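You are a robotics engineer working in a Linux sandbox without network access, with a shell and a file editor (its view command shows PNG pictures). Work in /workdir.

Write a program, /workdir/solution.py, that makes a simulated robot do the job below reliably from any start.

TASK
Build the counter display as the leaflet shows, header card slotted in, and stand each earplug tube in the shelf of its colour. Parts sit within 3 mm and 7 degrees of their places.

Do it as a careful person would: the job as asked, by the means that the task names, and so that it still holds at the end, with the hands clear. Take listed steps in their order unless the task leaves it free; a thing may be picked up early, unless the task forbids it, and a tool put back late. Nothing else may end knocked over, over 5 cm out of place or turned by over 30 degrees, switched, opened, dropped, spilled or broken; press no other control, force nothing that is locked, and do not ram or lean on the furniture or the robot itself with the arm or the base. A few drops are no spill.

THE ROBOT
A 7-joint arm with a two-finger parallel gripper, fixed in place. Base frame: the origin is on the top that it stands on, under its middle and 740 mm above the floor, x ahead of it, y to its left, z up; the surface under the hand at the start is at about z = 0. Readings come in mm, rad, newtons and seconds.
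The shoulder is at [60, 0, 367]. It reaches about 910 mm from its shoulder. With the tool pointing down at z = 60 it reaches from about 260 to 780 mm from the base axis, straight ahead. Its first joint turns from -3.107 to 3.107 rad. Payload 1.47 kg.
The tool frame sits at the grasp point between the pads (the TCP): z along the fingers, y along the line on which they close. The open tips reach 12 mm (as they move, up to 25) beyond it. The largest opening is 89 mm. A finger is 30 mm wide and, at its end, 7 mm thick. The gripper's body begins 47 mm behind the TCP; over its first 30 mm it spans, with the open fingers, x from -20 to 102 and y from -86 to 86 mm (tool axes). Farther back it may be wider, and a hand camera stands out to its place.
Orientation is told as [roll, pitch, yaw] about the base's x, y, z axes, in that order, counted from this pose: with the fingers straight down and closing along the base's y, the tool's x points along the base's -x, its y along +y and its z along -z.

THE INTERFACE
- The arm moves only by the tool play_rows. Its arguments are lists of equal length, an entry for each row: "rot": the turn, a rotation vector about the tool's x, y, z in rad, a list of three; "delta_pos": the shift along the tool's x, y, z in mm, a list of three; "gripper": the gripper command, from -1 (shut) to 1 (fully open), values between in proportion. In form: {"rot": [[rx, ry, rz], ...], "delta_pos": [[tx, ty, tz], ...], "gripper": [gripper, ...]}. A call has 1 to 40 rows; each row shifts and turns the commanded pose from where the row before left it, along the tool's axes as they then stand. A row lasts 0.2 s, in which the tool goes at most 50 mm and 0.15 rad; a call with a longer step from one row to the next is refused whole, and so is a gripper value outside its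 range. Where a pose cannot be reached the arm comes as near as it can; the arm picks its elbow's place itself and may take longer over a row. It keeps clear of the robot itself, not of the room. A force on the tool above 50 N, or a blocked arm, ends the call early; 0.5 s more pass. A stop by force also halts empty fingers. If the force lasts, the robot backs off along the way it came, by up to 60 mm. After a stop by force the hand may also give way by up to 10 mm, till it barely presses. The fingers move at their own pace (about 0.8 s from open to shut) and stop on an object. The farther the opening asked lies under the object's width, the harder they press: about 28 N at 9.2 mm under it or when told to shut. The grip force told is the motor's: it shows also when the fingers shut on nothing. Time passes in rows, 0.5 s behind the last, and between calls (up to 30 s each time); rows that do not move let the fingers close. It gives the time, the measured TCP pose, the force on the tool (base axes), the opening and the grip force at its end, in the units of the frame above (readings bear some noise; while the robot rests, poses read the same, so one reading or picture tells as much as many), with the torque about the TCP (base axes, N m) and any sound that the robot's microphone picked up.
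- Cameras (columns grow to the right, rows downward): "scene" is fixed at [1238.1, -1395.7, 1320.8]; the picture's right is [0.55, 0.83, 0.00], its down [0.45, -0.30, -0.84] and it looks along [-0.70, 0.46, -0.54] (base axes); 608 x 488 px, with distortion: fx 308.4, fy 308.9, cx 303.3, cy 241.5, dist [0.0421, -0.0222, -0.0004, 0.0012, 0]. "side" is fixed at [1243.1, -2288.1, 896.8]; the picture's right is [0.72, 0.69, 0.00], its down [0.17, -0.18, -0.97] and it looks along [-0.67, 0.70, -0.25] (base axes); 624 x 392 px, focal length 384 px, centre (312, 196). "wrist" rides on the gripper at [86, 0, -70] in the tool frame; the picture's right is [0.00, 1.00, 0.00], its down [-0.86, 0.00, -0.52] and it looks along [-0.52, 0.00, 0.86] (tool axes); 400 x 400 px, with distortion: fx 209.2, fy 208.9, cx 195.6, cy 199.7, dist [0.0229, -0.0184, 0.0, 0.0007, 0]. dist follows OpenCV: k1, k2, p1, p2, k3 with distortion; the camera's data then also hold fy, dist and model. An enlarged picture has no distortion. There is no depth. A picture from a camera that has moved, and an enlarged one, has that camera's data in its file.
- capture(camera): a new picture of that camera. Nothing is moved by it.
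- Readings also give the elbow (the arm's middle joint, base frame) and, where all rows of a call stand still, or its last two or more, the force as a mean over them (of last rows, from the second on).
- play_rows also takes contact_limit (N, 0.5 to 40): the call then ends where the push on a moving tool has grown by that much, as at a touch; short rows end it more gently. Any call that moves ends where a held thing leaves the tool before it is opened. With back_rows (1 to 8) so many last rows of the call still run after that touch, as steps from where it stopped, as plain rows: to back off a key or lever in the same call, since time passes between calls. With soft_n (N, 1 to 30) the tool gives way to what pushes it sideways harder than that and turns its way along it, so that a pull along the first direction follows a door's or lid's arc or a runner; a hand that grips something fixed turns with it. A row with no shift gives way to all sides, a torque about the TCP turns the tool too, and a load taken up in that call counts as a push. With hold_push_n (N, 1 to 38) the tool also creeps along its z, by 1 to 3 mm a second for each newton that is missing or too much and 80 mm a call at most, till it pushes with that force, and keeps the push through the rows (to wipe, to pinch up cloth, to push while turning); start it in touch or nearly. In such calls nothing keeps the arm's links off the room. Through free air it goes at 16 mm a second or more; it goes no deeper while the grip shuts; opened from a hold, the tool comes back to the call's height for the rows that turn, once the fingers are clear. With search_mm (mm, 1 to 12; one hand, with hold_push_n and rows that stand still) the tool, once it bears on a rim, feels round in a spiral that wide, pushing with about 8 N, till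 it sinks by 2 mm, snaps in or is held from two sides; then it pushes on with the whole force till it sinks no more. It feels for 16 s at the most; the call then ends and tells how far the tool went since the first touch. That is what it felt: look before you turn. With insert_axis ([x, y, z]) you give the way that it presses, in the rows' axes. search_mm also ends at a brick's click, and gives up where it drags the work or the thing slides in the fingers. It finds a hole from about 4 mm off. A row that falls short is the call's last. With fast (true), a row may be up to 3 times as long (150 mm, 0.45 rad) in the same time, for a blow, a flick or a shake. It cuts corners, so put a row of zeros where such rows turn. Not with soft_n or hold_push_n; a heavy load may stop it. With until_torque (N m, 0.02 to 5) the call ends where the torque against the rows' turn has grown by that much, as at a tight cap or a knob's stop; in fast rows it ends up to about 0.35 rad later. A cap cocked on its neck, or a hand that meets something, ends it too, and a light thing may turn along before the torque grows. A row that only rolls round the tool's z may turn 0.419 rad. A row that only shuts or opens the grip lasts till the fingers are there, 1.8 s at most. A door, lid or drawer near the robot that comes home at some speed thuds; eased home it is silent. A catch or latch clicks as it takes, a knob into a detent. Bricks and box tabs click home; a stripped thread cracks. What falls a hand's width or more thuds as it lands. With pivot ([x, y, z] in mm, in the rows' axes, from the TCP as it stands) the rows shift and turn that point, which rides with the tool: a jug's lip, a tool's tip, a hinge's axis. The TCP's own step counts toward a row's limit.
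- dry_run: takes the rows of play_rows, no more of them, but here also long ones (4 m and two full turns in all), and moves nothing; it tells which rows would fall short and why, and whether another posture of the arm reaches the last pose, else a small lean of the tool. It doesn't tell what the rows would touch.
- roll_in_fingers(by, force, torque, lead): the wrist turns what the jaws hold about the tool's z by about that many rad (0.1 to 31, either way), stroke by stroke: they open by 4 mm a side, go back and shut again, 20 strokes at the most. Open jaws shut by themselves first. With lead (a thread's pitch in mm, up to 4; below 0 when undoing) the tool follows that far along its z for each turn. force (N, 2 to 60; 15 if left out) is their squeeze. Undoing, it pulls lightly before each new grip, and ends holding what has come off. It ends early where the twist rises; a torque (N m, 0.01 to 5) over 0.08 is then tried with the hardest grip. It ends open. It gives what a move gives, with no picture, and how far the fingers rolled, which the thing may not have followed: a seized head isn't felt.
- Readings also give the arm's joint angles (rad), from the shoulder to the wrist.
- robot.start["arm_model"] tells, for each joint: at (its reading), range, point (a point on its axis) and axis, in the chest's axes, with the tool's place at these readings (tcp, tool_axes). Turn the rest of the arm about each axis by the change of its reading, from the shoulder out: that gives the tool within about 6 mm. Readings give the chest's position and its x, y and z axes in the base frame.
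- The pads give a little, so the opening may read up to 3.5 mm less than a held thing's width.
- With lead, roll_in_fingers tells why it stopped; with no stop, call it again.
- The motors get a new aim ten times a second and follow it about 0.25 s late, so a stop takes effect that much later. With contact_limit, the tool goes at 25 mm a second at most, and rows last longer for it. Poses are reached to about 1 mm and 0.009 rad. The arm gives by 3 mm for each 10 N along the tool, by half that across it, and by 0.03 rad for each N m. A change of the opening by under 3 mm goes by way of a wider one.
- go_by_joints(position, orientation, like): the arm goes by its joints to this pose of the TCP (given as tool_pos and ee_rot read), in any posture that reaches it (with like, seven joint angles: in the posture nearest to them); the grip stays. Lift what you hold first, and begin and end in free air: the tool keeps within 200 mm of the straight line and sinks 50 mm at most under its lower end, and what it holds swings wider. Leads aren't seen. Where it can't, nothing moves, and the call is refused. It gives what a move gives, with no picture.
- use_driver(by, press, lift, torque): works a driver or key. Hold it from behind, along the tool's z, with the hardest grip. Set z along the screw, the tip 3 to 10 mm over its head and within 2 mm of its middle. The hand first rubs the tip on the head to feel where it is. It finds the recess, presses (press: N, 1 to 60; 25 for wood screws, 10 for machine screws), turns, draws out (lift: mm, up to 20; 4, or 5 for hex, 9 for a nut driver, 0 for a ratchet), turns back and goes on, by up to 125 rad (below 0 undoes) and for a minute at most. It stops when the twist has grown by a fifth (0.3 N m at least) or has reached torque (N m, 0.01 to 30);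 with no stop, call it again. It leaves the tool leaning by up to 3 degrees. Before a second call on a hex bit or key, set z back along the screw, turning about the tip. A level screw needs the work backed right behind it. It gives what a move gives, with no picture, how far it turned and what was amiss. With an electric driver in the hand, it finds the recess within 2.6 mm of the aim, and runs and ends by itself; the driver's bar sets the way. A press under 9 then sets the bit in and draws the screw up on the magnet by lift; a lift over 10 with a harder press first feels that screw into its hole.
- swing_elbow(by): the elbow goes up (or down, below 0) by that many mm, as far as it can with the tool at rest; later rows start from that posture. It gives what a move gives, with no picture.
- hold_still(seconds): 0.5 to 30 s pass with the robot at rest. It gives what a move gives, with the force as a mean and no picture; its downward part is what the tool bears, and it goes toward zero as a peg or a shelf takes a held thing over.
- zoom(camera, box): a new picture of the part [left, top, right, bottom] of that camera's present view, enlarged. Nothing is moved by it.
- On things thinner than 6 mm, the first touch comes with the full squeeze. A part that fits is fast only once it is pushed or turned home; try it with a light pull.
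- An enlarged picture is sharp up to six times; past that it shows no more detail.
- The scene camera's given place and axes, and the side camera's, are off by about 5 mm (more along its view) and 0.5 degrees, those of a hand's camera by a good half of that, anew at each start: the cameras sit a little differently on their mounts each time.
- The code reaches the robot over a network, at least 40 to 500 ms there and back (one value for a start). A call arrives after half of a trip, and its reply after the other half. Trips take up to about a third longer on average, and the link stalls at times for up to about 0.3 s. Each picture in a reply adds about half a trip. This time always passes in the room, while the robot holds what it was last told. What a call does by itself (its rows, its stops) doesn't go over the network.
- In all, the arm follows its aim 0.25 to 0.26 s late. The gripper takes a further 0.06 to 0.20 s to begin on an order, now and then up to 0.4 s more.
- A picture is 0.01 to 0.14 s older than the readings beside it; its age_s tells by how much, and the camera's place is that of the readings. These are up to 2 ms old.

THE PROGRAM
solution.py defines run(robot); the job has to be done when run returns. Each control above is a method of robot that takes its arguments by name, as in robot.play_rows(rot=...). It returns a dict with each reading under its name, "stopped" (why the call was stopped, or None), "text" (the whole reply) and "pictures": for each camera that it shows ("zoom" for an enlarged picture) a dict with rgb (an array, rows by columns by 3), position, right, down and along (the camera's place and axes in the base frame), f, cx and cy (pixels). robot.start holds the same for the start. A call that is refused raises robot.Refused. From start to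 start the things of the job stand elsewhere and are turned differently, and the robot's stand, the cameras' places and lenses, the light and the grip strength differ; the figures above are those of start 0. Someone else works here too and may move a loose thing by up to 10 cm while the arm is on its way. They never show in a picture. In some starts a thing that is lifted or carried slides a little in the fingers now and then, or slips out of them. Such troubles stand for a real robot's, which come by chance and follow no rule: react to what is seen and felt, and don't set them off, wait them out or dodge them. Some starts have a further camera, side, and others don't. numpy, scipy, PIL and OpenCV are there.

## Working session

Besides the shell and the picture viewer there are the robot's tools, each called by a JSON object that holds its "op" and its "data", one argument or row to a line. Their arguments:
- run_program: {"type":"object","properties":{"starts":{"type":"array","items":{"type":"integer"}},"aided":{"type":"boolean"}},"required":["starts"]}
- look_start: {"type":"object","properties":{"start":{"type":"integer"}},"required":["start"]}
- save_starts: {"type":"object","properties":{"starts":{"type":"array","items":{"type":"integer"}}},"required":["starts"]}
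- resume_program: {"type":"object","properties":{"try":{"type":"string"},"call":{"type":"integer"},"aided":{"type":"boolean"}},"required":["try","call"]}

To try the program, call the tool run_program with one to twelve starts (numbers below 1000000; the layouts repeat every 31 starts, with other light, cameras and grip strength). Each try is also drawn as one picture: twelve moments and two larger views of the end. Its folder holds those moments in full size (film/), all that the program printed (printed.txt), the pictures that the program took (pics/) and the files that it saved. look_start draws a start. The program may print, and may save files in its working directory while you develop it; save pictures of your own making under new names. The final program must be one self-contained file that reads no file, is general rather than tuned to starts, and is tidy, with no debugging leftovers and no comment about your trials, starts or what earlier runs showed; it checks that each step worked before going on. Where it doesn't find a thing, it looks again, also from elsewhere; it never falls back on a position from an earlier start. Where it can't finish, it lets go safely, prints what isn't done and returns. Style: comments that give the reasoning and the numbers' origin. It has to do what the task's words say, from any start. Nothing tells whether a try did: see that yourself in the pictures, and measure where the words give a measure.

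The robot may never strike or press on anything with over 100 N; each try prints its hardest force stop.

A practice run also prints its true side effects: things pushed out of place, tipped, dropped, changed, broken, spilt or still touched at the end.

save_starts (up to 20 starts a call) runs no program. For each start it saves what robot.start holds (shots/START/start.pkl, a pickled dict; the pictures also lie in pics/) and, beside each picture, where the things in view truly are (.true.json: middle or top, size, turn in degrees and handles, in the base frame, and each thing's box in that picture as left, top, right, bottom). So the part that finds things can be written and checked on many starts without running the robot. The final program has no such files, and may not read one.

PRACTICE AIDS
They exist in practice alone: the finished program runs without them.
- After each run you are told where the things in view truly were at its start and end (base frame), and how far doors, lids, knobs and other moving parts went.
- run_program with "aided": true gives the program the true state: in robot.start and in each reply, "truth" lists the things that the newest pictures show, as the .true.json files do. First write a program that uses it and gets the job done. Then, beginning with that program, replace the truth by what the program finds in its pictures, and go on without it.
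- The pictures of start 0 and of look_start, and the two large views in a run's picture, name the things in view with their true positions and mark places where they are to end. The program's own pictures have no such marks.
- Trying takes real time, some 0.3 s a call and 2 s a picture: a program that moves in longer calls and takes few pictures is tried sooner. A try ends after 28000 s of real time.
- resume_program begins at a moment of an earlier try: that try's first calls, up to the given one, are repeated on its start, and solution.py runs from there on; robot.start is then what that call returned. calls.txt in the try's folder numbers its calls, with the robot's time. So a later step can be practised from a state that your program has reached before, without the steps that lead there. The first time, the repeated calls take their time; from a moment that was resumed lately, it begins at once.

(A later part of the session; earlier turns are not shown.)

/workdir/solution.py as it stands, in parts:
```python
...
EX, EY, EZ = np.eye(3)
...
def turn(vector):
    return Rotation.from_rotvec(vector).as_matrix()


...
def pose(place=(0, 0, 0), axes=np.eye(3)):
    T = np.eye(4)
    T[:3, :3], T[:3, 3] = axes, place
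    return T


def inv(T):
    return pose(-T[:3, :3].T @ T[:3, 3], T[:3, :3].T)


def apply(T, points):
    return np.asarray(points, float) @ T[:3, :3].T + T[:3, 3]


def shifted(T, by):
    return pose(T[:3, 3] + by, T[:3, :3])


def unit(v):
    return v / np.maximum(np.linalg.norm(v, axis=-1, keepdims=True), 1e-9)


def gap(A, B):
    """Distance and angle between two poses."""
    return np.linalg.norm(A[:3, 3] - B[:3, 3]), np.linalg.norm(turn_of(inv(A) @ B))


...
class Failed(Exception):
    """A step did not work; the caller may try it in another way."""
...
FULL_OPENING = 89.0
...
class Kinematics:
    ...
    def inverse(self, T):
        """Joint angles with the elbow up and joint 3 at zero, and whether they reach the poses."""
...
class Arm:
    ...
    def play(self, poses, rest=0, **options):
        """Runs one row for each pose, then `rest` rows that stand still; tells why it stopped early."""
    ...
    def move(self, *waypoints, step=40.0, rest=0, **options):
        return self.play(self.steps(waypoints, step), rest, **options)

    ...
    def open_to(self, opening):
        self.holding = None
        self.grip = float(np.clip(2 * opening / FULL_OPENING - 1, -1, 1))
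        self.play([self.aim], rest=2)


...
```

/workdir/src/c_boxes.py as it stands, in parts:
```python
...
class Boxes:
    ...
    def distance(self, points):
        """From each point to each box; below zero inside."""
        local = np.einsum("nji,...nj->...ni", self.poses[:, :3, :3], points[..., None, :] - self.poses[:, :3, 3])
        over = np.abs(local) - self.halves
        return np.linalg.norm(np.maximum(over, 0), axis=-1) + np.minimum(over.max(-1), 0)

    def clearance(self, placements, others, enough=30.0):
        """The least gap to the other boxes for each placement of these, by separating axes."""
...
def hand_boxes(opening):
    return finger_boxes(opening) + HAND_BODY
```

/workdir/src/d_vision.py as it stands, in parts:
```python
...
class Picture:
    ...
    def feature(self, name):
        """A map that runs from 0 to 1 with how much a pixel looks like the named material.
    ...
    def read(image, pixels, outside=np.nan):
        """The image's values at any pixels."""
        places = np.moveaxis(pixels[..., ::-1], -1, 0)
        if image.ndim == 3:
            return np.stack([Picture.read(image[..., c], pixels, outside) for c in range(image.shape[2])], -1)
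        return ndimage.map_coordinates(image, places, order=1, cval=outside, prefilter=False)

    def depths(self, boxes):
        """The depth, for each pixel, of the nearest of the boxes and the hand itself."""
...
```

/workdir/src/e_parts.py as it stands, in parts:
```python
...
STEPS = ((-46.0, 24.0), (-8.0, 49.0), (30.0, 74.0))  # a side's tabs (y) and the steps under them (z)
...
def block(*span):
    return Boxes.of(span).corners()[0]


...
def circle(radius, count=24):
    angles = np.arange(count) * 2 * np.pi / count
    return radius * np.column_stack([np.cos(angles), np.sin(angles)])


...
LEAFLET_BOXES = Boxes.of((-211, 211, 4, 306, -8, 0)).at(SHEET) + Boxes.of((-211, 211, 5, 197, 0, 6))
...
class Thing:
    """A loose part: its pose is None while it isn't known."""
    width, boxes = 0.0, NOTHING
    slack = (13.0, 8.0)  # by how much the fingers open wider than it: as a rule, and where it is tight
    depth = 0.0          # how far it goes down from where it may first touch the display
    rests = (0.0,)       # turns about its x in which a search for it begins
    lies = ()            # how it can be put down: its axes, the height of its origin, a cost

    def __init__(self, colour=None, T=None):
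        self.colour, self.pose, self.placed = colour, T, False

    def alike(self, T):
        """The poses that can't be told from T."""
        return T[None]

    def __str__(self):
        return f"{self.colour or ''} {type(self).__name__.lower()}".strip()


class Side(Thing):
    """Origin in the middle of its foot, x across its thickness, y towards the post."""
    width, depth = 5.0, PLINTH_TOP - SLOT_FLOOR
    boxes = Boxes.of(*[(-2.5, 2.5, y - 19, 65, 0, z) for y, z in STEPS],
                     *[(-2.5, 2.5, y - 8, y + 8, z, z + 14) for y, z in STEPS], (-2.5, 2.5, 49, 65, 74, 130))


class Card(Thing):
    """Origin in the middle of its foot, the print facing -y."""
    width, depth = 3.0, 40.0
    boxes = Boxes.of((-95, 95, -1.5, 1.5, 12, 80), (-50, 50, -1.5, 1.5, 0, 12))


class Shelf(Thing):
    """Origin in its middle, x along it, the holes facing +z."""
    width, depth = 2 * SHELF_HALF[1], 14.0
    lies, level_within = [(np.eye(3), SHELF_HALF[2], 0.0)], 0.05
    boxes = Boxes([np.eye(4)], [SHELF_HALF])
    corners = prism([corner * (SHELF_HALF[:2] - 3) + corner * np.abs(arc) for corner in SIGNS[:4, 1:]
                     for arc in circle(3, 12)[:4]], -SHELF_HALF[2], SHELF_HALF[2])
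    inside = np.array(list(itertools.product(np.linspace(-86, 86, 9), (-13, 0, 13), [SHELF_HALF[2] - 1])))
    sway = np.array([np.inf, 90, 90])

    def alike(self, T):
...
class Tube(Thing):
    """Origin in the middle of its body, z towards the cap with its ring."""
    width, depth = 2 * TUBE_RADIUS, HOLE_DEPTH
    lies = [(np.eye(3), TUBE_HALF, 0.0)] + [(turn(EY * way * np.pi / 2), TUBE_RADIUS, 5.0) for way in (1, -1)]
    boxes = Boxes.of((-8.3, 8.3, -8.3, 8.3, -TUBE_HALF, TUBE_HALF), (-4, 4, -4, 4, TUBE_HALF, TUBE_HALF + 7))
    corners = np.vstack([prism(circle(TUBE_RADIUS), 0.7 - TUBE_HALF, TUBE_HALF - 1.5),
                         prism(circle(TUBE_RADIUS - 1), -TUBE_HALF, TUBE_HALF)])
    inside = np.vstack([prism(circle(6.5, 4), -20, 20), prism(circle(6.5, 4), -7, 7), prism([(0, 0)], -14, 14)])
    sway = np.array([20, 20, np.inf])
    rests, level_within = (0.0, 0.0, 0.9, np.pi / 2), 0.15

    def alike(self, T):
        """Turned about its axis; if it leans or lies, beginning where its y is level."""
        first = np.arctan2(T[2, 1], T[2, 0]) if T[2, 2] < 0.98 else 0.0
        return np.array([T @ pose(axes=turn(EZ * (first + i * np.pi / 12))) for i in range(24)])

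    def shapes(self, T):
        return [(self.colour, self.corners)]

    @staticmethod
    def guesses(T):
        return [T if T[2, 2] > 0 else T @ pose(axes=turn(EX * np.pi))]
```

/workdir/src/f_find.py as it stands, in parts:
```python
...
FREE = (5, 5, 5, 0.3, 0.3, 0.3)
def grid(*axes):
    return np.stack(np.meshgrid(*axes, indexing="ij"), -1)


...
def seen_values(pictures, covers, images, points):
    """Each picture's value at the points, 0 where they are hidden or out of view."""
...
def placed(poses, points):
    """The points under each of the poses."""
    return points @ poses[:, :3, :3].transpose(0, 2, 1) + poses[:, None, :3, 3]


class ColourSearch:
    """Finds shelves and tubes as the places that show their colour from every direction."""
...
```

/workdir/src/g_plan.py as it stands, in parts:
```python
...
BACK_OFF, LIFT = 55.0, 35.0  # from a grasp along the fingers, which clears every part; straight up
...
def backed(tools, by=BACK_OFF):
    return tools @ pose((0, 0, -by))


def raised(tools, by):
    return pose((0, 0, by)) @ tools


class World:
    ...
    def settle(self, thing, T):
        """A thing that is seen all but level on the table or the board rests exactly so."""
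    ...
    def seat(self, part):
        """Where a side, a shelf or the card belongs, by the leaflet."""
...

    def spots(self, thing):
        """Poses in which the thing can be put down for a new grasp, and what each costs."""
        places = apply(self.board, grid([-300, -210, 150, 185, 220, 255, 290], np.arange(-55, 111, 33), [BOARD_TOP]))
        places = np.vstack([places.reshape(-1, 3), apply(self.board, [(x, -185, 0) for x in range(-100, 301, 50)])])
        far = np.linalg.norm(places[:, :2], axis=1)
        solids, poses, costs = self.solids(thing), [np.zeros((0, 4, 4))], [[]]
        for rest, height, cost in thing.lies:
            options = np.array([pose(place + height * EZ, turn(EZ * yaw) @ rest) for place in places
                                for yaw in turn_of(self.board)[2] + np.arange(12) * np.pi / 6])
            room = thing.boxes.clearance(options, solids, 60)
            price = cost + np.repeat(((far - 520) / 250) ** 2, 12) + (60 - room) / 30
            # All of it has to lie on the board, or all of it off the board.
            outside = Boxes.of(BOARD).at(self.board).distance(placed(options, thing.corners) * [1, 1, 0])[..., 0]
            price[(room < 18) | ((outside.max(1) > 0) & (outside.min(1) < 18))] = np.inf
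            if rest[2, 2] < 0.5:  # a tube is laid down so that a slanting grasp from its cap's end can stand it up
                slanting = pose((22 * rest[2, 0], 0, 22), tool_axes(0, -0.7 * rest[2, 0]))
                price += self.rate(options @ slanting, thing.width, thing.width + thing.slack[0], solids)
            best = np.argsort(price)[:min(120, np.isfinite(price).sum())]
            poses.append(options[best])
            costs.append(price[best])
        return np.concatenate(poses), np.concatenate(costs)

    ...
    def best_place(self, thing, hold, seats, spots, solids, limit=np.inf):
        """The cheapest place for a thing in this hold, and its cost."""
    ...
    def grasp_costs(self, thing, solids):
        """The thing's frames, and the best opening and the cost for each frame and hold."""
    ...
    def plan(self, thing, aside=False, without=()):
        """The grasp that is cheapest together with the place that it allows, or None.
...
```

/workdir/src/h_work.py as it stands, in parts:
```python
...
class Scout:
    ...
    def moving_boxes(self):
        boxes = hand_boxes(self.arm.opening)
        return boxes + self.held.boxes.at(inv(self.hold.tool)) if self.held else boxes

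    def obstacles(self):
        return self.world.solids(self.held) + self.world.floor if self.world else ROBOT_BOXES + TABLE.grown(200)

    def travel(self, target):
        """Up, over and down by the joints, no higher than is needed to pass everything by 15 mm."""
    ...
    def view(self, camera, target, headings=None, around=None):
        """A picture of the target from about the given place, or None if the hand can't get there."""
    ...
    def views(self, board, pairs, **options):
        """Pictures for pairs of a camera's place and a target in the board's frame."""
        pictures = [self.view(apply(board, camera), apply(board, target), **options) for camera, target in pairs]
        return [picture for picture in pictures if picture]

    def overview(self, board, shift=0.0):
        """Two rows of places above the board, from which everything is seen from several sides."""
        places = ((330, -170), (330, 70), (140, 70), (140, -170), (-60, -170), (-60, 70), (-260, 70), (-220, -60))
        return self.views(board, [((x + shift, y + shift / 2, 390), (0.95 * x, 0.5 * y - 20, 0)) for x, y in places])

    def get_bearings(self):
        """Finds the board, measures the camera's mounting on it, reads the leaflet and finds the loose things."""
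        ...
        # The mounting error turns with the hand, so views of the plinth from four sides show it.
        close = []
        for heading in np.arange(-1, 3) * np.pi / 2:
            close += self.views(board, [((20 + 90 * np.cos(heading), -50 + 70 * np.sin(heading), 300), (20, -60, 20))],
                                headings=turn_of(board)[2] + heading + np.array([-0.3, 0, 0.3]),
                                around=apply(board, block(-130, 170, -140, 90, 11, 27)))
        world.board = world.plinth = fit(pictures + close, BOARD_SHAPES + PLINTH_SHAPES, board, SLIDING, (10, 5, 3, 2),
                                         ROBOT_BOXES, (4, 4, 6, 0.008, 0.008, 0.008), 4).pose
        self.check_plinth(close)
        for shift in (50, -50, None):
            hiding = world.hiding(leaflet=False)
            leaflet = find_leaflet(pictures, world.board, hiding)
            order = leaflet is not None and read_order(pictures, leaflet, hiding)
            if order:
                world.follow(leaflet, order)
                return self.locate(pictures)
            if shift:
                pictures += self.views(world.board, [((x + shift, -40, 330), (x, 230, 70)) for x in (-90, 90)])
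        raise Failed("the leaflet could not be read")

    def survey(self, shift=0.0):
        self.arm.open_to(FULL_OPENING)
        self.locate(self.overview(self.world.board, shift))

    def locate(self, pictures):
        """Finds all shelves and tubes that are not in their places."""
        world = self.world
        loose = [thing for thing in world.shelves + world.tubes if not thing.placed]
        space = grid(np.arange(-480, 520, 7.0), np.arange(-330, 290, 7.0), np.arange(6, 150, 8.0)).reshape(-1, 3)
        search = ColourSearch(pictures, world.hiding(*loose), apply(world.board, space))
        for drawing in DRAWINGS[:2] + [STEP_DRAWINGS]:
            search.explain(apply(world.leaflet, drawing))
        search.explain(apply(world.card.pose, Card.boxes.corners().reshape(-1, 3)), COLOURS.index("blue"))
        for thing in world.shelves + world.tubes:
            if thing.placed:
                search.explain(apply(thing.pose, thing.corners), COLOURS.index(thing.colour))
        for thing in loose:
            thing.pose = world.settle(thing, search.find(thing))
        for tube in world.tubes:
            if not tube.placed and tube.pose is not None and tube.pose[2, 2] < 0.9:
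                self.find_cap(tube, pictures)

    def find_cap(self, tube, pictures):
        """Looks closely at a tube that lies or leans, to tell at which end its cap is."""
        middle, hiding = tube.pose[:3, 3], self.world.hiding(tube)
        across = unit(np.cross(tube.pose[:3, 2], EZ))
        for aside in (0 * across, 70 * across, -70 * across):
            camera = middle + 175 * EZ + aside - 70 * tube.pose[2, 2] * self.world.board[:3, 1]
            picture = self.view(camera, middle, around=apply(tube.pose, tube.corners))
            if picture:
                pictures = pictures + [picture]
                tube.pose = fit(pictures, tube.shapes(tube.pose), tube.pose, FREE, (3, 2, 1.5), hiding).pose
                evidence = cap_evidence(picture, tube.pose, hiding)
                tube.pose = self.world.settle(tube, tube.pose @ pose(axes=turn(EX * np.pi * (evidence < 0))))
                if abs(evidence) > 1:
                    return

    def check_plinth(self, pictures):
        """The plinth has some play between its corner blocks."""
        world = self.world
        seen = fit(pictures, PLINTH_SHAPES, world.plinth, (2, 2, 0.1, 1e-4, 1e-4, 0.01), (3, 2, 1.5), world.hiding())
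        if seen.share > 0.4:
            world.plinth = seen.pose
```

View /workdir/v/a.png

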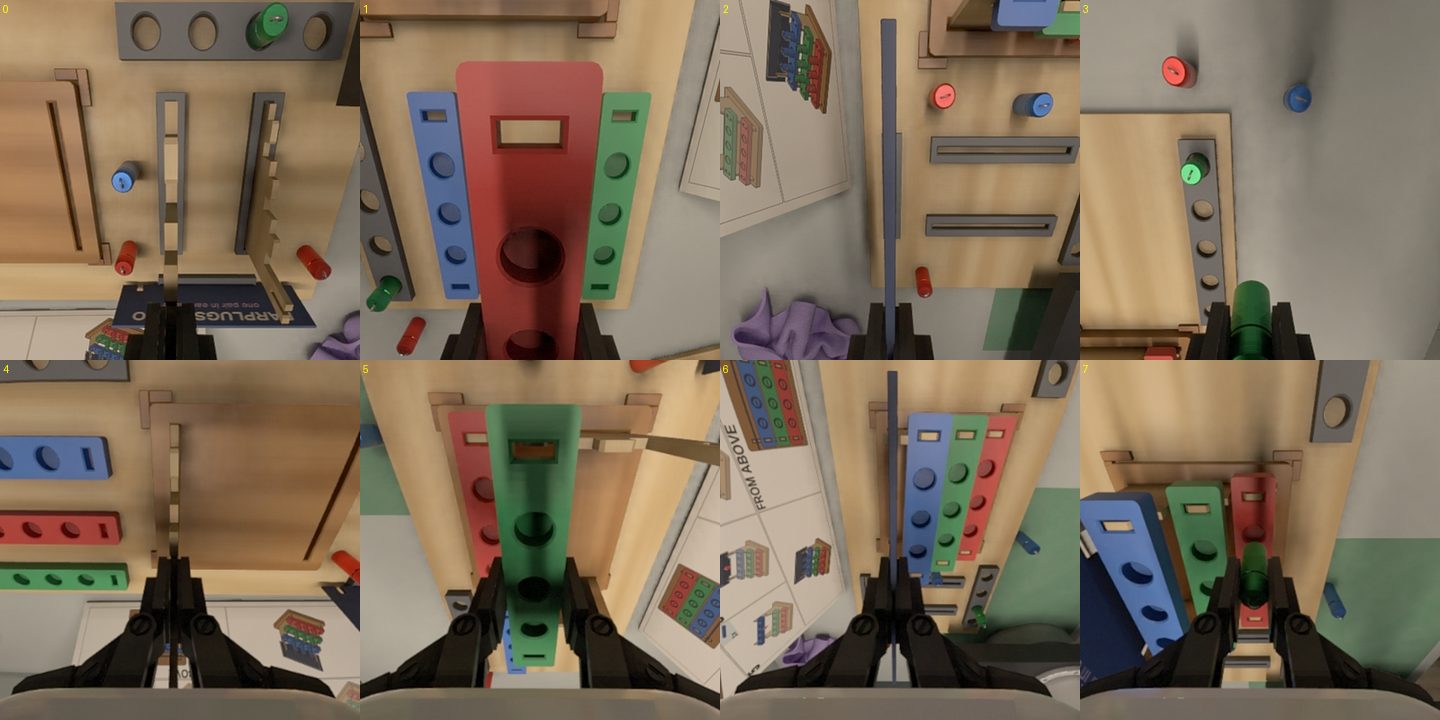

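```bash
cd /workdir && cat > src/i_build.py <<'E'
# ---------------------------------------------------------------------------
# Handling the parts
# ---------------------------------------------------------------------------
IN_FINGERS = (4, 0.1, 4, 0.002, 0.15, 0.002)  # between flat pads a thing can only slide and pivot


class Builder(Scout):
    def __init__(self, robot):
        super().__init__(robot)
        self.aside = False  # whether the held thing is only to be put out of the way
        self.misses = 0     # how often it has not gone into its place

    def look_again(self, thing, frame):
        """The thing's pose from close by, just before the grasp: someone may have moved it."""
        if not isinstance(thing, (Shelf, Tube)):
            return frame
        picture, hiding = self.picture(apply(frame, thing.corners)), self.world.hiding(thing)
        resting = np.abs(self.world.settle(thing, shifted(frame, EZ))[2, 3] - frame[2, 3]) < 1e-6
        upright = frame[2, 2] > 0.999
        sway = 0.003 if resting else 0.04
        leeway = (4, 4, 0.1 if resting else 1.0, sway, sway, 1e-4 if upright and isinstance(thing, Tube) else 0.06)
        seen = fit([picture], thing.shapes(frame), frame, leeway, (6, 3, 2, 1.5), hiding, about=pose(frame[:3, 3]))
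        if seen.sought < 12:
            return frame
        if seen.share < 0.55 or coloured_share([picture], thing, seen.pose, hiding) < 0.8:
            raise Failed(f"the {thing} is no longer where it was seen")
        return seen.pose

    def pick(self, thing, grasp, aside):
        """Takes the thing up, unless it turns out to lie so differently that the grasp needs planning anew."""
        arm, hold = self.arm, grasp.hold
        planned = grasp.frame @ hold.tool
        try:
            arm.open_to(grasp.opening)
            self.travel(backed(planned))
        except Failed:
            self.world.failed.append(planned)
            raise
        thing.pose = self.look_again(thing, grasp.frame)
        tool = thing.pose @ hold.tool
        far, turned = gap(tool, planned)
        if far > 3 or turned > 0.08:
            return
        self.world.failed.append(tool)
        arm.move(backed(tool, 30))
        arm.move(tool, step=5, contact_limit=5)
        reached = gap(arm.tool, tool)[0] < 2.5
        if reached:
            arm.open_to(0)
        # The pads give, so the opening reads up to 3.5 mm less than the width.
        if not reached or not max(1.5, thing.width - 3.5) < arm.opening < thing.width + (1.5 if hold.square else 5):
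            arm.open_to(grasp.opening)
            arm.move(backed(tool), step=15)
            raise Failed(f"the fingers did not get hold of the {thing}")
        inside = inv(arm.tool) @ thing.pose
        self.hold = hold._replace(tool=inv(centred(inside, thing.across) if hold.square else inside))
        self.held, self.aside, self.misses, arm.holding = thing, aside, 0, arm.opening
        arm.move(raised(arm.aim, LIFT), step=7)
        self.world.failed.pop()

    def look_in_hand(self):
        """Measures how the thing sits in the fingers, for it may have slid."""
        thing, grip = self.held, self.arm.tool @ pose((0, 0, 12))
        expected = self.arm.tool @ inv(self.hold.tool)
        picture = self.picture(apply(expected, thing.corners))

        def attempt(T):
            shapes = thing.shapes(T)
            return fit([picture], shapes, T, IN_FINGERS if self.hold.square else FREE, (5, 3, 2, 1), spacing=1.0, about=grip)

        best = attempt(expected)
        if best.share < 0.7:
            others = [grip @ pose((0, 0, slide), turn(EY * pivot)) @ inv(grip) @ expected
                      for slide in (0, 7) for pivot in (0.12, -0.12, 0.25, -0.25, 0.45, -0.45, 0.7, -0.7)]
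            if not self.hold.square:
                others.append(self.arm.tool @ centred(inv(self.hold.tool), thing.across))
            other = max(map(attempt, others), key=lambda seen: seen.share * np.sqrt(seen.found))
            if other.share > best.share + 0.1:
                best = other
        far, turned = gap(best.pose, expected)
        if best.share > 0.5 and (far > thing.steady[0] or turned > thing.steady[1]):
            self.hold = self.hold._replace(tool=inv(best.pose) @ self.arm.tool)

    def checking_pose(self, tool):
        """Close above the place; for a tube, where nothing of its own colour is seen behind it."""
        thing, world = self.held, self.world
        options = np.array([shifted(tool, (thing.depth + up) * EZ + aside * world.board[:3, 1])
                            for up in (30, 60, 95, 130) for aside in (0, -45, 45)])
        if not isinstance(thing, Tube):
            return options[0]
        alike = LEAFLET_BOXES.at(world.leaflet)
        for other in world.parts + world.tubes:
            if other is not thing and other.pose is not None and other.colour == thing.colour:
                alike += other.boxes.at(other.pose)
        eye, points = self.lens.mount[:3, 3], apply(inv(self.hold.tool), thing.inside)
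        rays = (points + np.arange(20, 300, 8)[:, None, None] * unit(points - eye)).reshape(-1, 3)
        cost = np.clip(12 - alike.distance(placed(options, rays)).min((1, 2)), 0, 12) + 0.1 * np.arange(len(options))
        cost[self.moving_boxes().clearance(options, self.obstacles(), 15) < 15] += 50
        cost[~self.arm.kinematics.inverse(options)[1]] += 100
        return options[cost.argmin()]

    def choose_place(self):
        thing, world = self.held, self.world
        seats = () if self.aside or (self.misses > 2 and thing.lies) else world.seats(thing)
        place, _ = world.best_place(thing, self.hold, seats, lambda: world.spots(thing), world.solids(thing))
        if place is None:
            raise Failed(f"there is no place for the {thing} as it is held")
        return place

    def put(self):
        """Sets the held thing into its place or, where that can't be done, down on a free spot."""
        arm, thing, before = self.arm, self.held, self.hold.tool
        place = self.choose_place()
        self.travel(self.checking_pose(place.pose @ before))
        self.look_in_hand()
        far, turned = gap(before, self.hold.tool)
        if far > 3 or turned > 0.06:
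            return  # it has slid so far that the place has to be chosen anew
        tool = place.pose @ self.hold.tool
        above = raised(tool, thing.depth + 6)
        self.travel(above)
        arm.move(raised(tool, -2), step=4, contact_limit=4)
        if place.final and not self.press_home(thing, tool):
            self.misses += 1
            arm.move(raised(arm.aim, above[2, 3] - arm.aim[2, 3] + 25), step=7)
            self.check_display([self.picture()])
            raise Failed(f"the {thing} did not go into its place")
        self.let_go(place.pose)
        thing.placed = place.final
        if place.final:
            self.inspect(thing)
        else:
            self.find_again(thing)

    def press_home(self, thing, tool):
        """If the thing stands on the rim, the hand feels round for the opening; if it drags, it pushes."""
        arm = self.arm
        down = (-EZ @ arm.aim[:3, :3]).tolist()
        left = arm.tool[2, 3] - tool[2, 3]
        if left > 7:
            arm.play([arm.aim], rest=2, hold_push_n=10, search_mm=4, insert_axis=down)
        elif left > 1.5:
            arm.play([arm.aim], rest=7, hold_push_n=10, insert_axis=down)
        return arm.tool[2, 3] - tool[2, 3] < thing.seated_within

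    def let_go(self, T):
        arm, thing = self.arm, self.held
        # The fingers open as wide as there is room for, and draw back along themselves.
        solids = self.world.solids(thing)
        arm.open_to(next((thing.width + slack for slack in thing.slack
                          if hand_boxes(thing.width + slack).clearance([arm.aim], solids, 3)[0] > 2), thing.width + thing.slack[-1]))
        thing.pose, self.held = T, None
        arm.move(backed(raised(arm.aim, 1), 30), step=8)
        arm.move(backed(arm.aim, BACK_OFF - 30))

    def find_again(self, thing):
        """After it has been put down: it may have rolled, turned or fallen over."""
        middle = thing.pose[:3, 3]
        self.arm.open_to(60)
        pictures = [self.view(middle + (*offset, 210), middle) for offset in circle(75, 3)]
        space = grid(*[np.arange(-130, 131, 5.0)] * 2, np.arange(5, 60, 6.0)).reshape(-1, 3) + middle * [1, 1, 0]
        self.locate([picture for picture in pictures if picture], [thing], space)

    def check_display(self, pictures):
        """The plinth has play between its corner blocks and the shelves on their tabs: measures them anew."""
        world = self.world
        carried = self.moving_boxes().at(self.arm.tool) if self.held else NOTHING
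        self.check_plinth(pictures, world.hiding(self.held) + carried)
        for shelf in world.shelves:
            if shelf.placed:
                hiding = world.hiding(shelf, self.held) + carried
                seen = fit(pictures, shelf.shapes(shelf.pose), shelf.pose, (2, 2, 0.1, 0.002, 0.002, 0.01), (3, 2, 1), hiding)
                if seen.share > 0.5:
                    shelf.pose = seen.pose

    def inspect(self, *things):
        """Looks at the display from the front and confirms that these things sit as they should."""
        world = self.world
        self.arm.open_to(FULL_OPENING)
        pictures = self.views(world.board, [((0, -160, 270), (0, 0, 70))],
                              around=apply(world.board, block(-100, 100, -85, 70, 11, 175)))
        self.check_display(pictures)
        for thing in things:
            if not self.sits(thing, pictures):
                thing.placed = False
                raise Failed(f"the {thing} does not sit in its place")

    def sits(self, thing, pictures):
        return True


def centred(inside, across):
    """The pose in the tool's frame that a thing takes when the pads have closed on it."""
    normal = inside[:3, :3] @ across
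    return pose(inside[:3, 3] * [1, 0, 1], turn(np.cross(normal, EY * np.sign(normal[1]))) @ inside[:3, :3])


E
cat > src/j_run.py <<'E'
# ---------------------------------------------------------------------------
# The job
# ---------------------------------------------------------------------------
def next_move(world):
    """What to take next, by which grasp, and whether it is only to be put aside; None when all is done.

    The leaflet's order is: sides, shelves from the bottom up, card, tubes."""
    part = next((part for part in world.parts if not part.placed), None)
    wanted = [part] if part else [tube for tube in world.tubes if not tube.placed]
    if not wanted:
        return None
    known = [thing for thing in wanted if thing.pose is not None]
    if not known:
        raise Failed(f"the {wanted[0]} was not found")
    for thing in world.in_the_way(part) if part else ():
        if grasp := world.plan(thing, aside=True):
            return thing, grasp, True
    for thing in known:
        if grasp := world.plan(thing):
            return thing, grasp, False
    # Nothing can be grasped as things stand, so the neighbour that is in the way goes first.
    for thing in known:
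        near = sorted((other for other in world.loose() if other is not thing),
                      key=lambda other: thing.boxes.at(thing.pose).distance(other.pose[:3, 3]).min())[:4]
        for count, other in enumerate(near, 1):
            if world.plan(thing, without=near[:count]) and (grasp := world.plan(other, aside=True)):
                return other, grasp, True
    raise Failed(f"there is no way to grasp the {known[0]}")


def build(builder):
    builder.get_bearings()
    world, troubles, stale = builder.world, 0, False
    for _ in range(120):  # 15 things take two steps each if all goes well
        try:
            if builder.held:
                builder.put()
            elif stale:
                builder.survey(shift=(0, 45, -45)[troubles % 3])
                stale = False
            elif move := next_move(world):
                builder.pick(*move)
            else:
                builder.inspect(*world.parts, *world.tubes)
                return
        except Failed as trouble:
            print(f"Trying again: {trouble}.")
            if isinstance(trouble, Dropped):
                builder.held.pose, builder.held = None, None
            troubles, stale = troubles + 1, True
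            if troubles > 15:
                raise
    raise Failed("it took too many attempts")


def run(robot):
    builder = Builder(robot)
    try:
        build(builder)
        print("The display is built and filled.")
    except Failed as trouble:
        print(f"Stopped: {trouble}.")
        world = builder.world
        missing = [str(thing) for thing in world.parts + world.tubes if not thing.placed] if world else []
        print("Not in place:", ", ".join(missing) or "everything")
E
python3 - <<'E'
s=open('/workdir/src/h_work.py').read()
s=s.replace('''    def locate(self, pictures):
        """Finds all shelves and tubes that are not in their places."""
        world = self.world
        loose = [thing for thing in world.shelves + world.tubes if not thing.placed]
        space = grid(np.arange(-480, 520, 7.0), np.arange(-330, 290, 7.0), np.arange(6, 150, 8.0)).reshape(-1, 3)
        search = ColourSearch(pictures, world.hiding(*loose), apply(world.board, space))
''','''    def locate_all(self, pictures):
        world = self.world
        space = grid(np.arange(-480, 520, 7.0), np.arange(-330, 290, 7.0), np.arange(6, 150, 8.0)).reshape(-1, 3)
        self.locate(pictures, [thing for thing in world.shelves + world.tubes if not thing.placed],
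                    apply(world.board, space))

    def locate(self, pictures, loose, space):
        """Finds these shelves and tubes, beginning from the given points in space."""
        world = self.world
        search = ColourSearch(pictures, world.hiding(*loose), space)
''')
s=s.replace("return self.locate(pictures)","return self.locate_all(pictures)").replace("self.locate(self.overview(","self.locate_all(self.overview(")
s=s.replace("            if thing.placed:\n                search.explain","            if thing not in loose and thing.pose is not None:\n                search.explain")
s=s.replace('''        for tube in world.tubes:
            if not tube.placed and tube.pose is not None and tube.pose[2, 2] < 0.9:
                self.find_cap(tube, pictures)''','''        for thing in loose:
            if isinstance(thing, Tube) and thing.pose is not None and thing.pose[2, 2] < 0.9:
                self.find_cap(thing, pictures)''')
s=s.replace("def check_plinth(self, pictures):","def check_plinth(self, pictures, hiding):").replace("(3, 2, 1.5), world.hiding())","(3, 2, 1.5), hiding)").replace("self.check_plinth(close)","self.check_plinth(close, world.hiding())")
open('/workdir/src/h_work.py','w').write(s)

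s=open('/workdir/src/g_plan.py').read()
s=s.replace('''    def spots(self, thing):''','''    def loose(self):
        return [thing for thing in self.shelves + self.tubes if not thing.placed and thing.pose is not None]

    def in_the_way(self, part):
        """Loose things that stand where the part goes, or that the finished display would shut in."""
        display = functools.reduce(Boxes.__add__, [other.boxes.at(self.seat(other)) for other in self.parts])
        for thing in self.loose():
            room = thing.boxes.clearance([thing.pose], display, 100)[0]
            if thing is not part and room < 100:
                solids = self.solids(*self.parts, *self.tubes) + display
                if room < 8 or (thing in self.tubes and self.grasp_costs(thing, solids)[2].min() > 2):
                    yield thing

    def spots(self, thing):''')
open('/workdir/src/g_plan.py','w').write(s)

s=open('/workdir/src/e_parts.py').read()
s=s.replace('''    depth = 0.0  ''','''    across = EY          # the axis along which the fingers close on it
    steady = (0.5, 0.01)  # a shift and a turn in the fingers that pictures can't tell from none
    seated_within = 2.0  # how near to its full depth it has to get
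    depth = 0.0  ''')
s=s.replace('''(-2.5, 2.5, 49, 65, 74, 130))
''','''(-2.5, 2.5, 49, 65, 74, 130))
    corners = block(-2.5, 2.5, -65, 40, 20, 90)
    across, steady = EX, (2.0, 0.04)

    def shapes(self, T):
        """Seen along the steps, the upright faces of tabs and steps are darker than the level ones."""
        faces = [(y - 8, z, z + 14) for y, z in STEPS] + [(y - 19, z - 25, z) for y, z in STEPS[1:]]
        return [("dark", block(-2.5, 2.5, y, y + 0.01, low, high)) for y, low, high in faces]
''')
s=s.replace('''(-50, 50, -1.5, 1.5, 0, 12))
''','''(-50, 50, -1.5, 1.5, 0, 12))
    corners = block(-95, 95, -1.5, 1.5, 12, 80)
    steady = (2.0, 0.04)

    def __init__(self):
        super().__init__("blue")

    def __str__(self):
        return "header card"

    def shapes(self, T):
        return [("cold", self.corners)]
''')
s=s.replace("    sway = np.array([20, 20, np.inf])\n","    sway = np.array([20, 20, np.inf])\n    steady, seated_within = (1.2, 0.05), 5.0\n")
open('/workdir/src/e_parts.py','w').write(s)
E
cat >> src/f_find.py <<'E'
def coloured_share(pictures, thing, T, hiding):
    """How much of what should be seen of the thing shows its colour."""
    covers, points = [p.depths(hiding) for p in pictures], apply(T, thing.inside)
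    seen = sum(seen_values(pictures, covers, [np.ones(p.light.shape) for p in pictures], points)).sum()
    return sum(seen_values(pictures, covers, [p.feature(thing.colour) for p in pictures], points)).sum() / seen if seen else 1.0


E
cat > src/z_dev.py <<'E'


# ---- development only ----
import pickle, time, traceback
_run = run
def run(robot):
    import sys
    log = open('log.txt', 'w'); PICS = []; state = {}
    np.set_printoptions(precision=1, suppress=True, linewidth=200)
    def say(*a):
        b = state.get('b')
        print(f"{b.arm.reply['t']:6.0f}" if b else '', *a, file=log, flush=True)
    def B(T):
        w = state['b'].world
        if T is None: return None
        L = inv(w.board) @ T
        return f"{L[:3,3]} tilt{np.degrees(np.arccos(np.clip(abs(L[2,2]),0,1))):.0f}{'v' if L[2,2]<0 else ''} yaw{np.degrees(np.arctan2(L[1,0],L[0,0])):.0f}"
    class R:
        start = robot.start; Refused = robot.Refused
        def __getattr__(s, n):
            def f(**k):
                try: r = getattr(robot, n)(**k)
                except robot.Refused as e: say('   REFUSED', n, str(e)[:150]); raise
                state['n'] = state.get('n', 0) + 1
                if n == 'zoom': state['zoom'] = r
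                if r.get('stopped') or 'sound' in r['text']:
                    say('   ', n, {x: y for x, y in k.items() if x in ('contact_limit', 'hold_push_n', 'search_mm')}, str(r.get('stopped'))[:110], r.get('sound', ''), 'op', r.get('opening'), 'F', r.get('force'))
                return r
            return f
    def truth_of(T, kind):
        tr = [t for t in state['zoom'].get('truth') or [] if kind.lower() in t['name']]
        if not tr or T is None: return ''
        c = apply(T, {'Tube': (0, 0, 3.5), 'Side': (0, 0, 65), 'Card': (0, 0, 40), 'Shelf': (0, 0, 0)}[kind])
        t = min(tr, key=lambda t: np.linalg.norm(t['centre'] - c))
        return f"[err {(c - t['centre']) @ state['b'].world.board[:3,:3]} tilt {np.degrees(np.arccos(min(1,T[2,2]))):.0f}/{t.get('tilt')}]"
    def wrap(cls, name, after=None, before=None):
        old = getattr(cls, name)
        def new(self, *a, **k):
            if isinstance(self, Scout): state['b'] = self
            x = before(self, *a, **k) if before else None
            state.setdefault('stack', []).append(name)
            try: r = old(self, *a, **k)
            finally: state['stack'].pop()
            if after: after(self, r, x, *a, **k)
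            return r
        setattr(cls, name, new)
    def pic(s, p, x, *a, **k):
        z = state['zoom']; w = s.world
        PICS.append(dict(tag='/'.join(state['stack']), data=z['pictures']['zoom'], tool=p.tool, opening=s.arm.opening, truth=z.get('truth'), t=s.arm.reply['t'], n=state['n'],
                         held=s.held and (w.parts + w.tubes).index(s.held), hold=s.held and s.hold.tool, mount=s.lens.mount, cast=s.lens.cast,
                         world=w and (w.board, w.plinth, w.leaflet, [(type(t).__name__, t.colour, t.pose, t.placed) for t in w.parts + w.tubes])))
    wrap(Scout, 'picture', pic)
    g = globals(); oldfit = g['fit']
    def fit2(*a, **k):
        r = oldfit(*a, **k); state['fit'] = r; state.setdefault('fits', []).append(r); return r
    g['fit'] = fit2
    oldcap = g['cap_evidence']
    def cap2(*a):
        r = oldcap(*a); say('  cap', round(r, 1), B(a[1]), truth_of(a[1] @ pose(axes=turn(EX * np.pi * (r < 0))), 'Tube')); return r
    g['cap_evidence'] = cap2
    def fs(i=-1): f = state['fits'][i]; return f"{f.found}/{f.sought}"
    wrap(Scout, 'get_bearings'); wrap(Scout, 'survey'); wrap(Scout, 'find_cap'); wrap(Builder, 'find_again'); wrap(Builder, 'inspect')
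    wrap(Scout, 'locate', lambda s, r, x, p, loose, sp: say('LOCATE', len(p), '; '.join(f"{t} {B(t.pose)}" for t in loose)))
    wrap(Builder, 'pick', lambda s, r, x, *a: say('  picked', s.arm.opening if s.held else 'NO'),
         lambda s, t, gr, aside: say('PICK', t, B(t.pose), 'tool', B(gr.frame @ gr.hold.tool), f"cost {gr.cost:.1f} open {gr.opening}", 'aside' * aside))
    wrap(Builder, 'look_again', lambda s, r, x, t, f: r is not f and say(f'  again #{len(PICS)-1}', fs(), (r - f)[:3, 3], truth_of(r, type(t).__name__)))
    def inhand(s, r, x):
        T = s.arm.tool @ inv(s.hold.tool); f = state['fits'][x[1] + 1]; E = s.arm.tool @ inv(x[0])
        say(f'  inhand #{len(PICS)-1}', fs(x[1] + 1), len(state['fits']) - x[1], 'first', (f.pose - E)[:3, 3] @ s.arm.tool[:3, :3], f"{np.degrees(gap(f.pose,E)[1]):.1f}", 'used', (T - E)[:3, 3] @ s.arm.tool[:3, :3], f"{np.degrees(gap(T,E)[1]):.1f}", truth_of(T, type(s.held).__name__))
    wrap(Builder, 'look_in_hand', inhand, lambda s: (s.hold.tool, len(state['fits'])))
    wrap(Builder, 'choose_place', lambda s, r, x: say('PUT', s.held, 'final' if r.final else 'spot', B(r.pose), 'tool', B(r.pose @ s.hold.tool)))
    wrap(Builder, 'press_home', lambda s, r, x, t, tool: say('  home', r, f'{x:.1f}', (s.arm.tool - tool)[:3, 3] @ s.world.board[:3, :3]), lambda s, t, tool: s.arm.tool[2, 3] - tool[2, 3])
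    wrap(Builder, 'sits', lambda s, r, x, t, p: say(f'  sits #{len(PICS)-1}', t, r, B(t.pose), truth_of(t.pose, type(t).__name__), 'plinth', B(s.world.plinth)[:16]))
    oldprint = print
    def pr(*a, **k):
        if 'file' in k: return oldprint(*a, **k)
        say('!!!!', *a); oldprint(*a)
    g['print'] = pr
    t0 = time.process_time()
    try: _run(R())
    except Exception: traceback.print_exc(file=log); oldprint('CRASH', traceback.format_exc()[-300:])
    say('cpu', round(time.process_time() - t0), 'calls', state['n'], 'pics', len(PICS))
    pickle.dump(PICS, open('pics.pkl', 'wb')); log.close()
E
cat > build.sh <<'E'
#!/bin/bash
# build.sh [dev]
cd /workdir; cat src/[a-s]_*.py > solution.py
[ "$1" = dev ] && cat src/z_dev.py >> solution.py
python3 -m py_compile solution.py && python3 -m pyflakes solution.py 2>/dev/null; wc -l solution.py
E
chmod +x build.sh; ./build.sh dev
```

```text
1587 solution.py
```

{"op": "run_program", "data": {
  "starts": [105],
  "aided": true
}}

```text
start 105: the program ran to its end; ended at 921 s after 636 calls; force stops 0; side effects: none; picture: runs/012_start105/film.png
truly, at the start (base frame, mm): stepped side middle [70.0, 280.0, 76.0], turned 0.0 degrees; stepped side middle [150.0, 280.0, 76.0], turned 0.0 degrees; display shelf middle [545.0, 310.0, 19.0], turned 0.0 degrees; earplug tube middle [670.0, 261.0, 27.0], turned 83.0 degrees; earplug tube middle [112.0, 255.0, 38.0], turned -163.0 degrees; display shelf middle [545.0, 380.0, 19.0], turned 0.0 degrees; earplug tube middle [233.0, 108.0, 27.0], turned -128.0 degrees; earplug tube middle [601.0, 445.0, 27.0], turned -27.0 degrees; earplug tube middle [634.0, 98.0, 27.0], turned -135.0 degrees; display shelf middle [545.0, 240.0, 19.0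], turned 0.0 degrees; earplug tube middle [676.0, 143.0, 27.0], turned -77.0 degrees; earplug tube middle [183.0, 258.0, 38.0], turned 97.0 degrees; earplug tube middle [562.0, 125.0, 27.0], turned -40.0 degrees; header card middle [110.0, 392.0, 51.0], turned 0.0 degrees; display leaflet middle [289.0, 535.0, 133.0], turned 1.0 degrees; display plinth middle [320.0, 280.0, 19.0], turned 0.0 degrees
truly, at the end (base frame, mm): stepped side middle [246.0, 276.0, 81.0], turned 0.0 degrees; stepped side middle [396.0, 275.0, 81.0], turned 0.0 degrees; display shelf middle [321.0, 229.0, 47.0], turned 180.0 degrees; earplug tube middle [322.0, 228.0, 70.0], turned -45.0 degrees; earplug tube middle [282.0, 229.0, 70.0], turned 128.0 degrees; earplug tube middle [361.0, 228.0, 70.0], turned 22.0 degrees; display shelf middle [322.0, 267.0, 72.0], turned 0.0 degrees; earplug tube middle [362.0, 267.0, 95.0], turned -56.0 degrees; earplug tube middle [322.0, 267.0, 95.0], turned 109.0 degrees; earplug tube middle [282.0, 267.0, 95.0], turned -153.0 degrees; display shelf middle [322.0, 306.0, 97.0], turned 180.0 degrees; earplug tube middle [362.0, 305.0, 120.0], turned -71.0 degrees; earplug tube middle [322.0, 306.0, 120.0], turned -170.0 degrees; earplug tube middle [283.0, 306.0, 120.0], turned -34.0 degrees; header card middle [321.0, 332.0, 134.0], turned 0.0 degrees; display plinth middle [321.0, 276.0, 19.0], turned 0.0 degrees
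Trying again: the fingers did not get hold of the green shelf.
Trying again: the green shelf did not go into its place.
Trying again: the blue tube is no longer where it was seen.
Trying again: the green tube did not go into its place.
Trying again: the green tube did not go into its place.
The display is built and filled.
```

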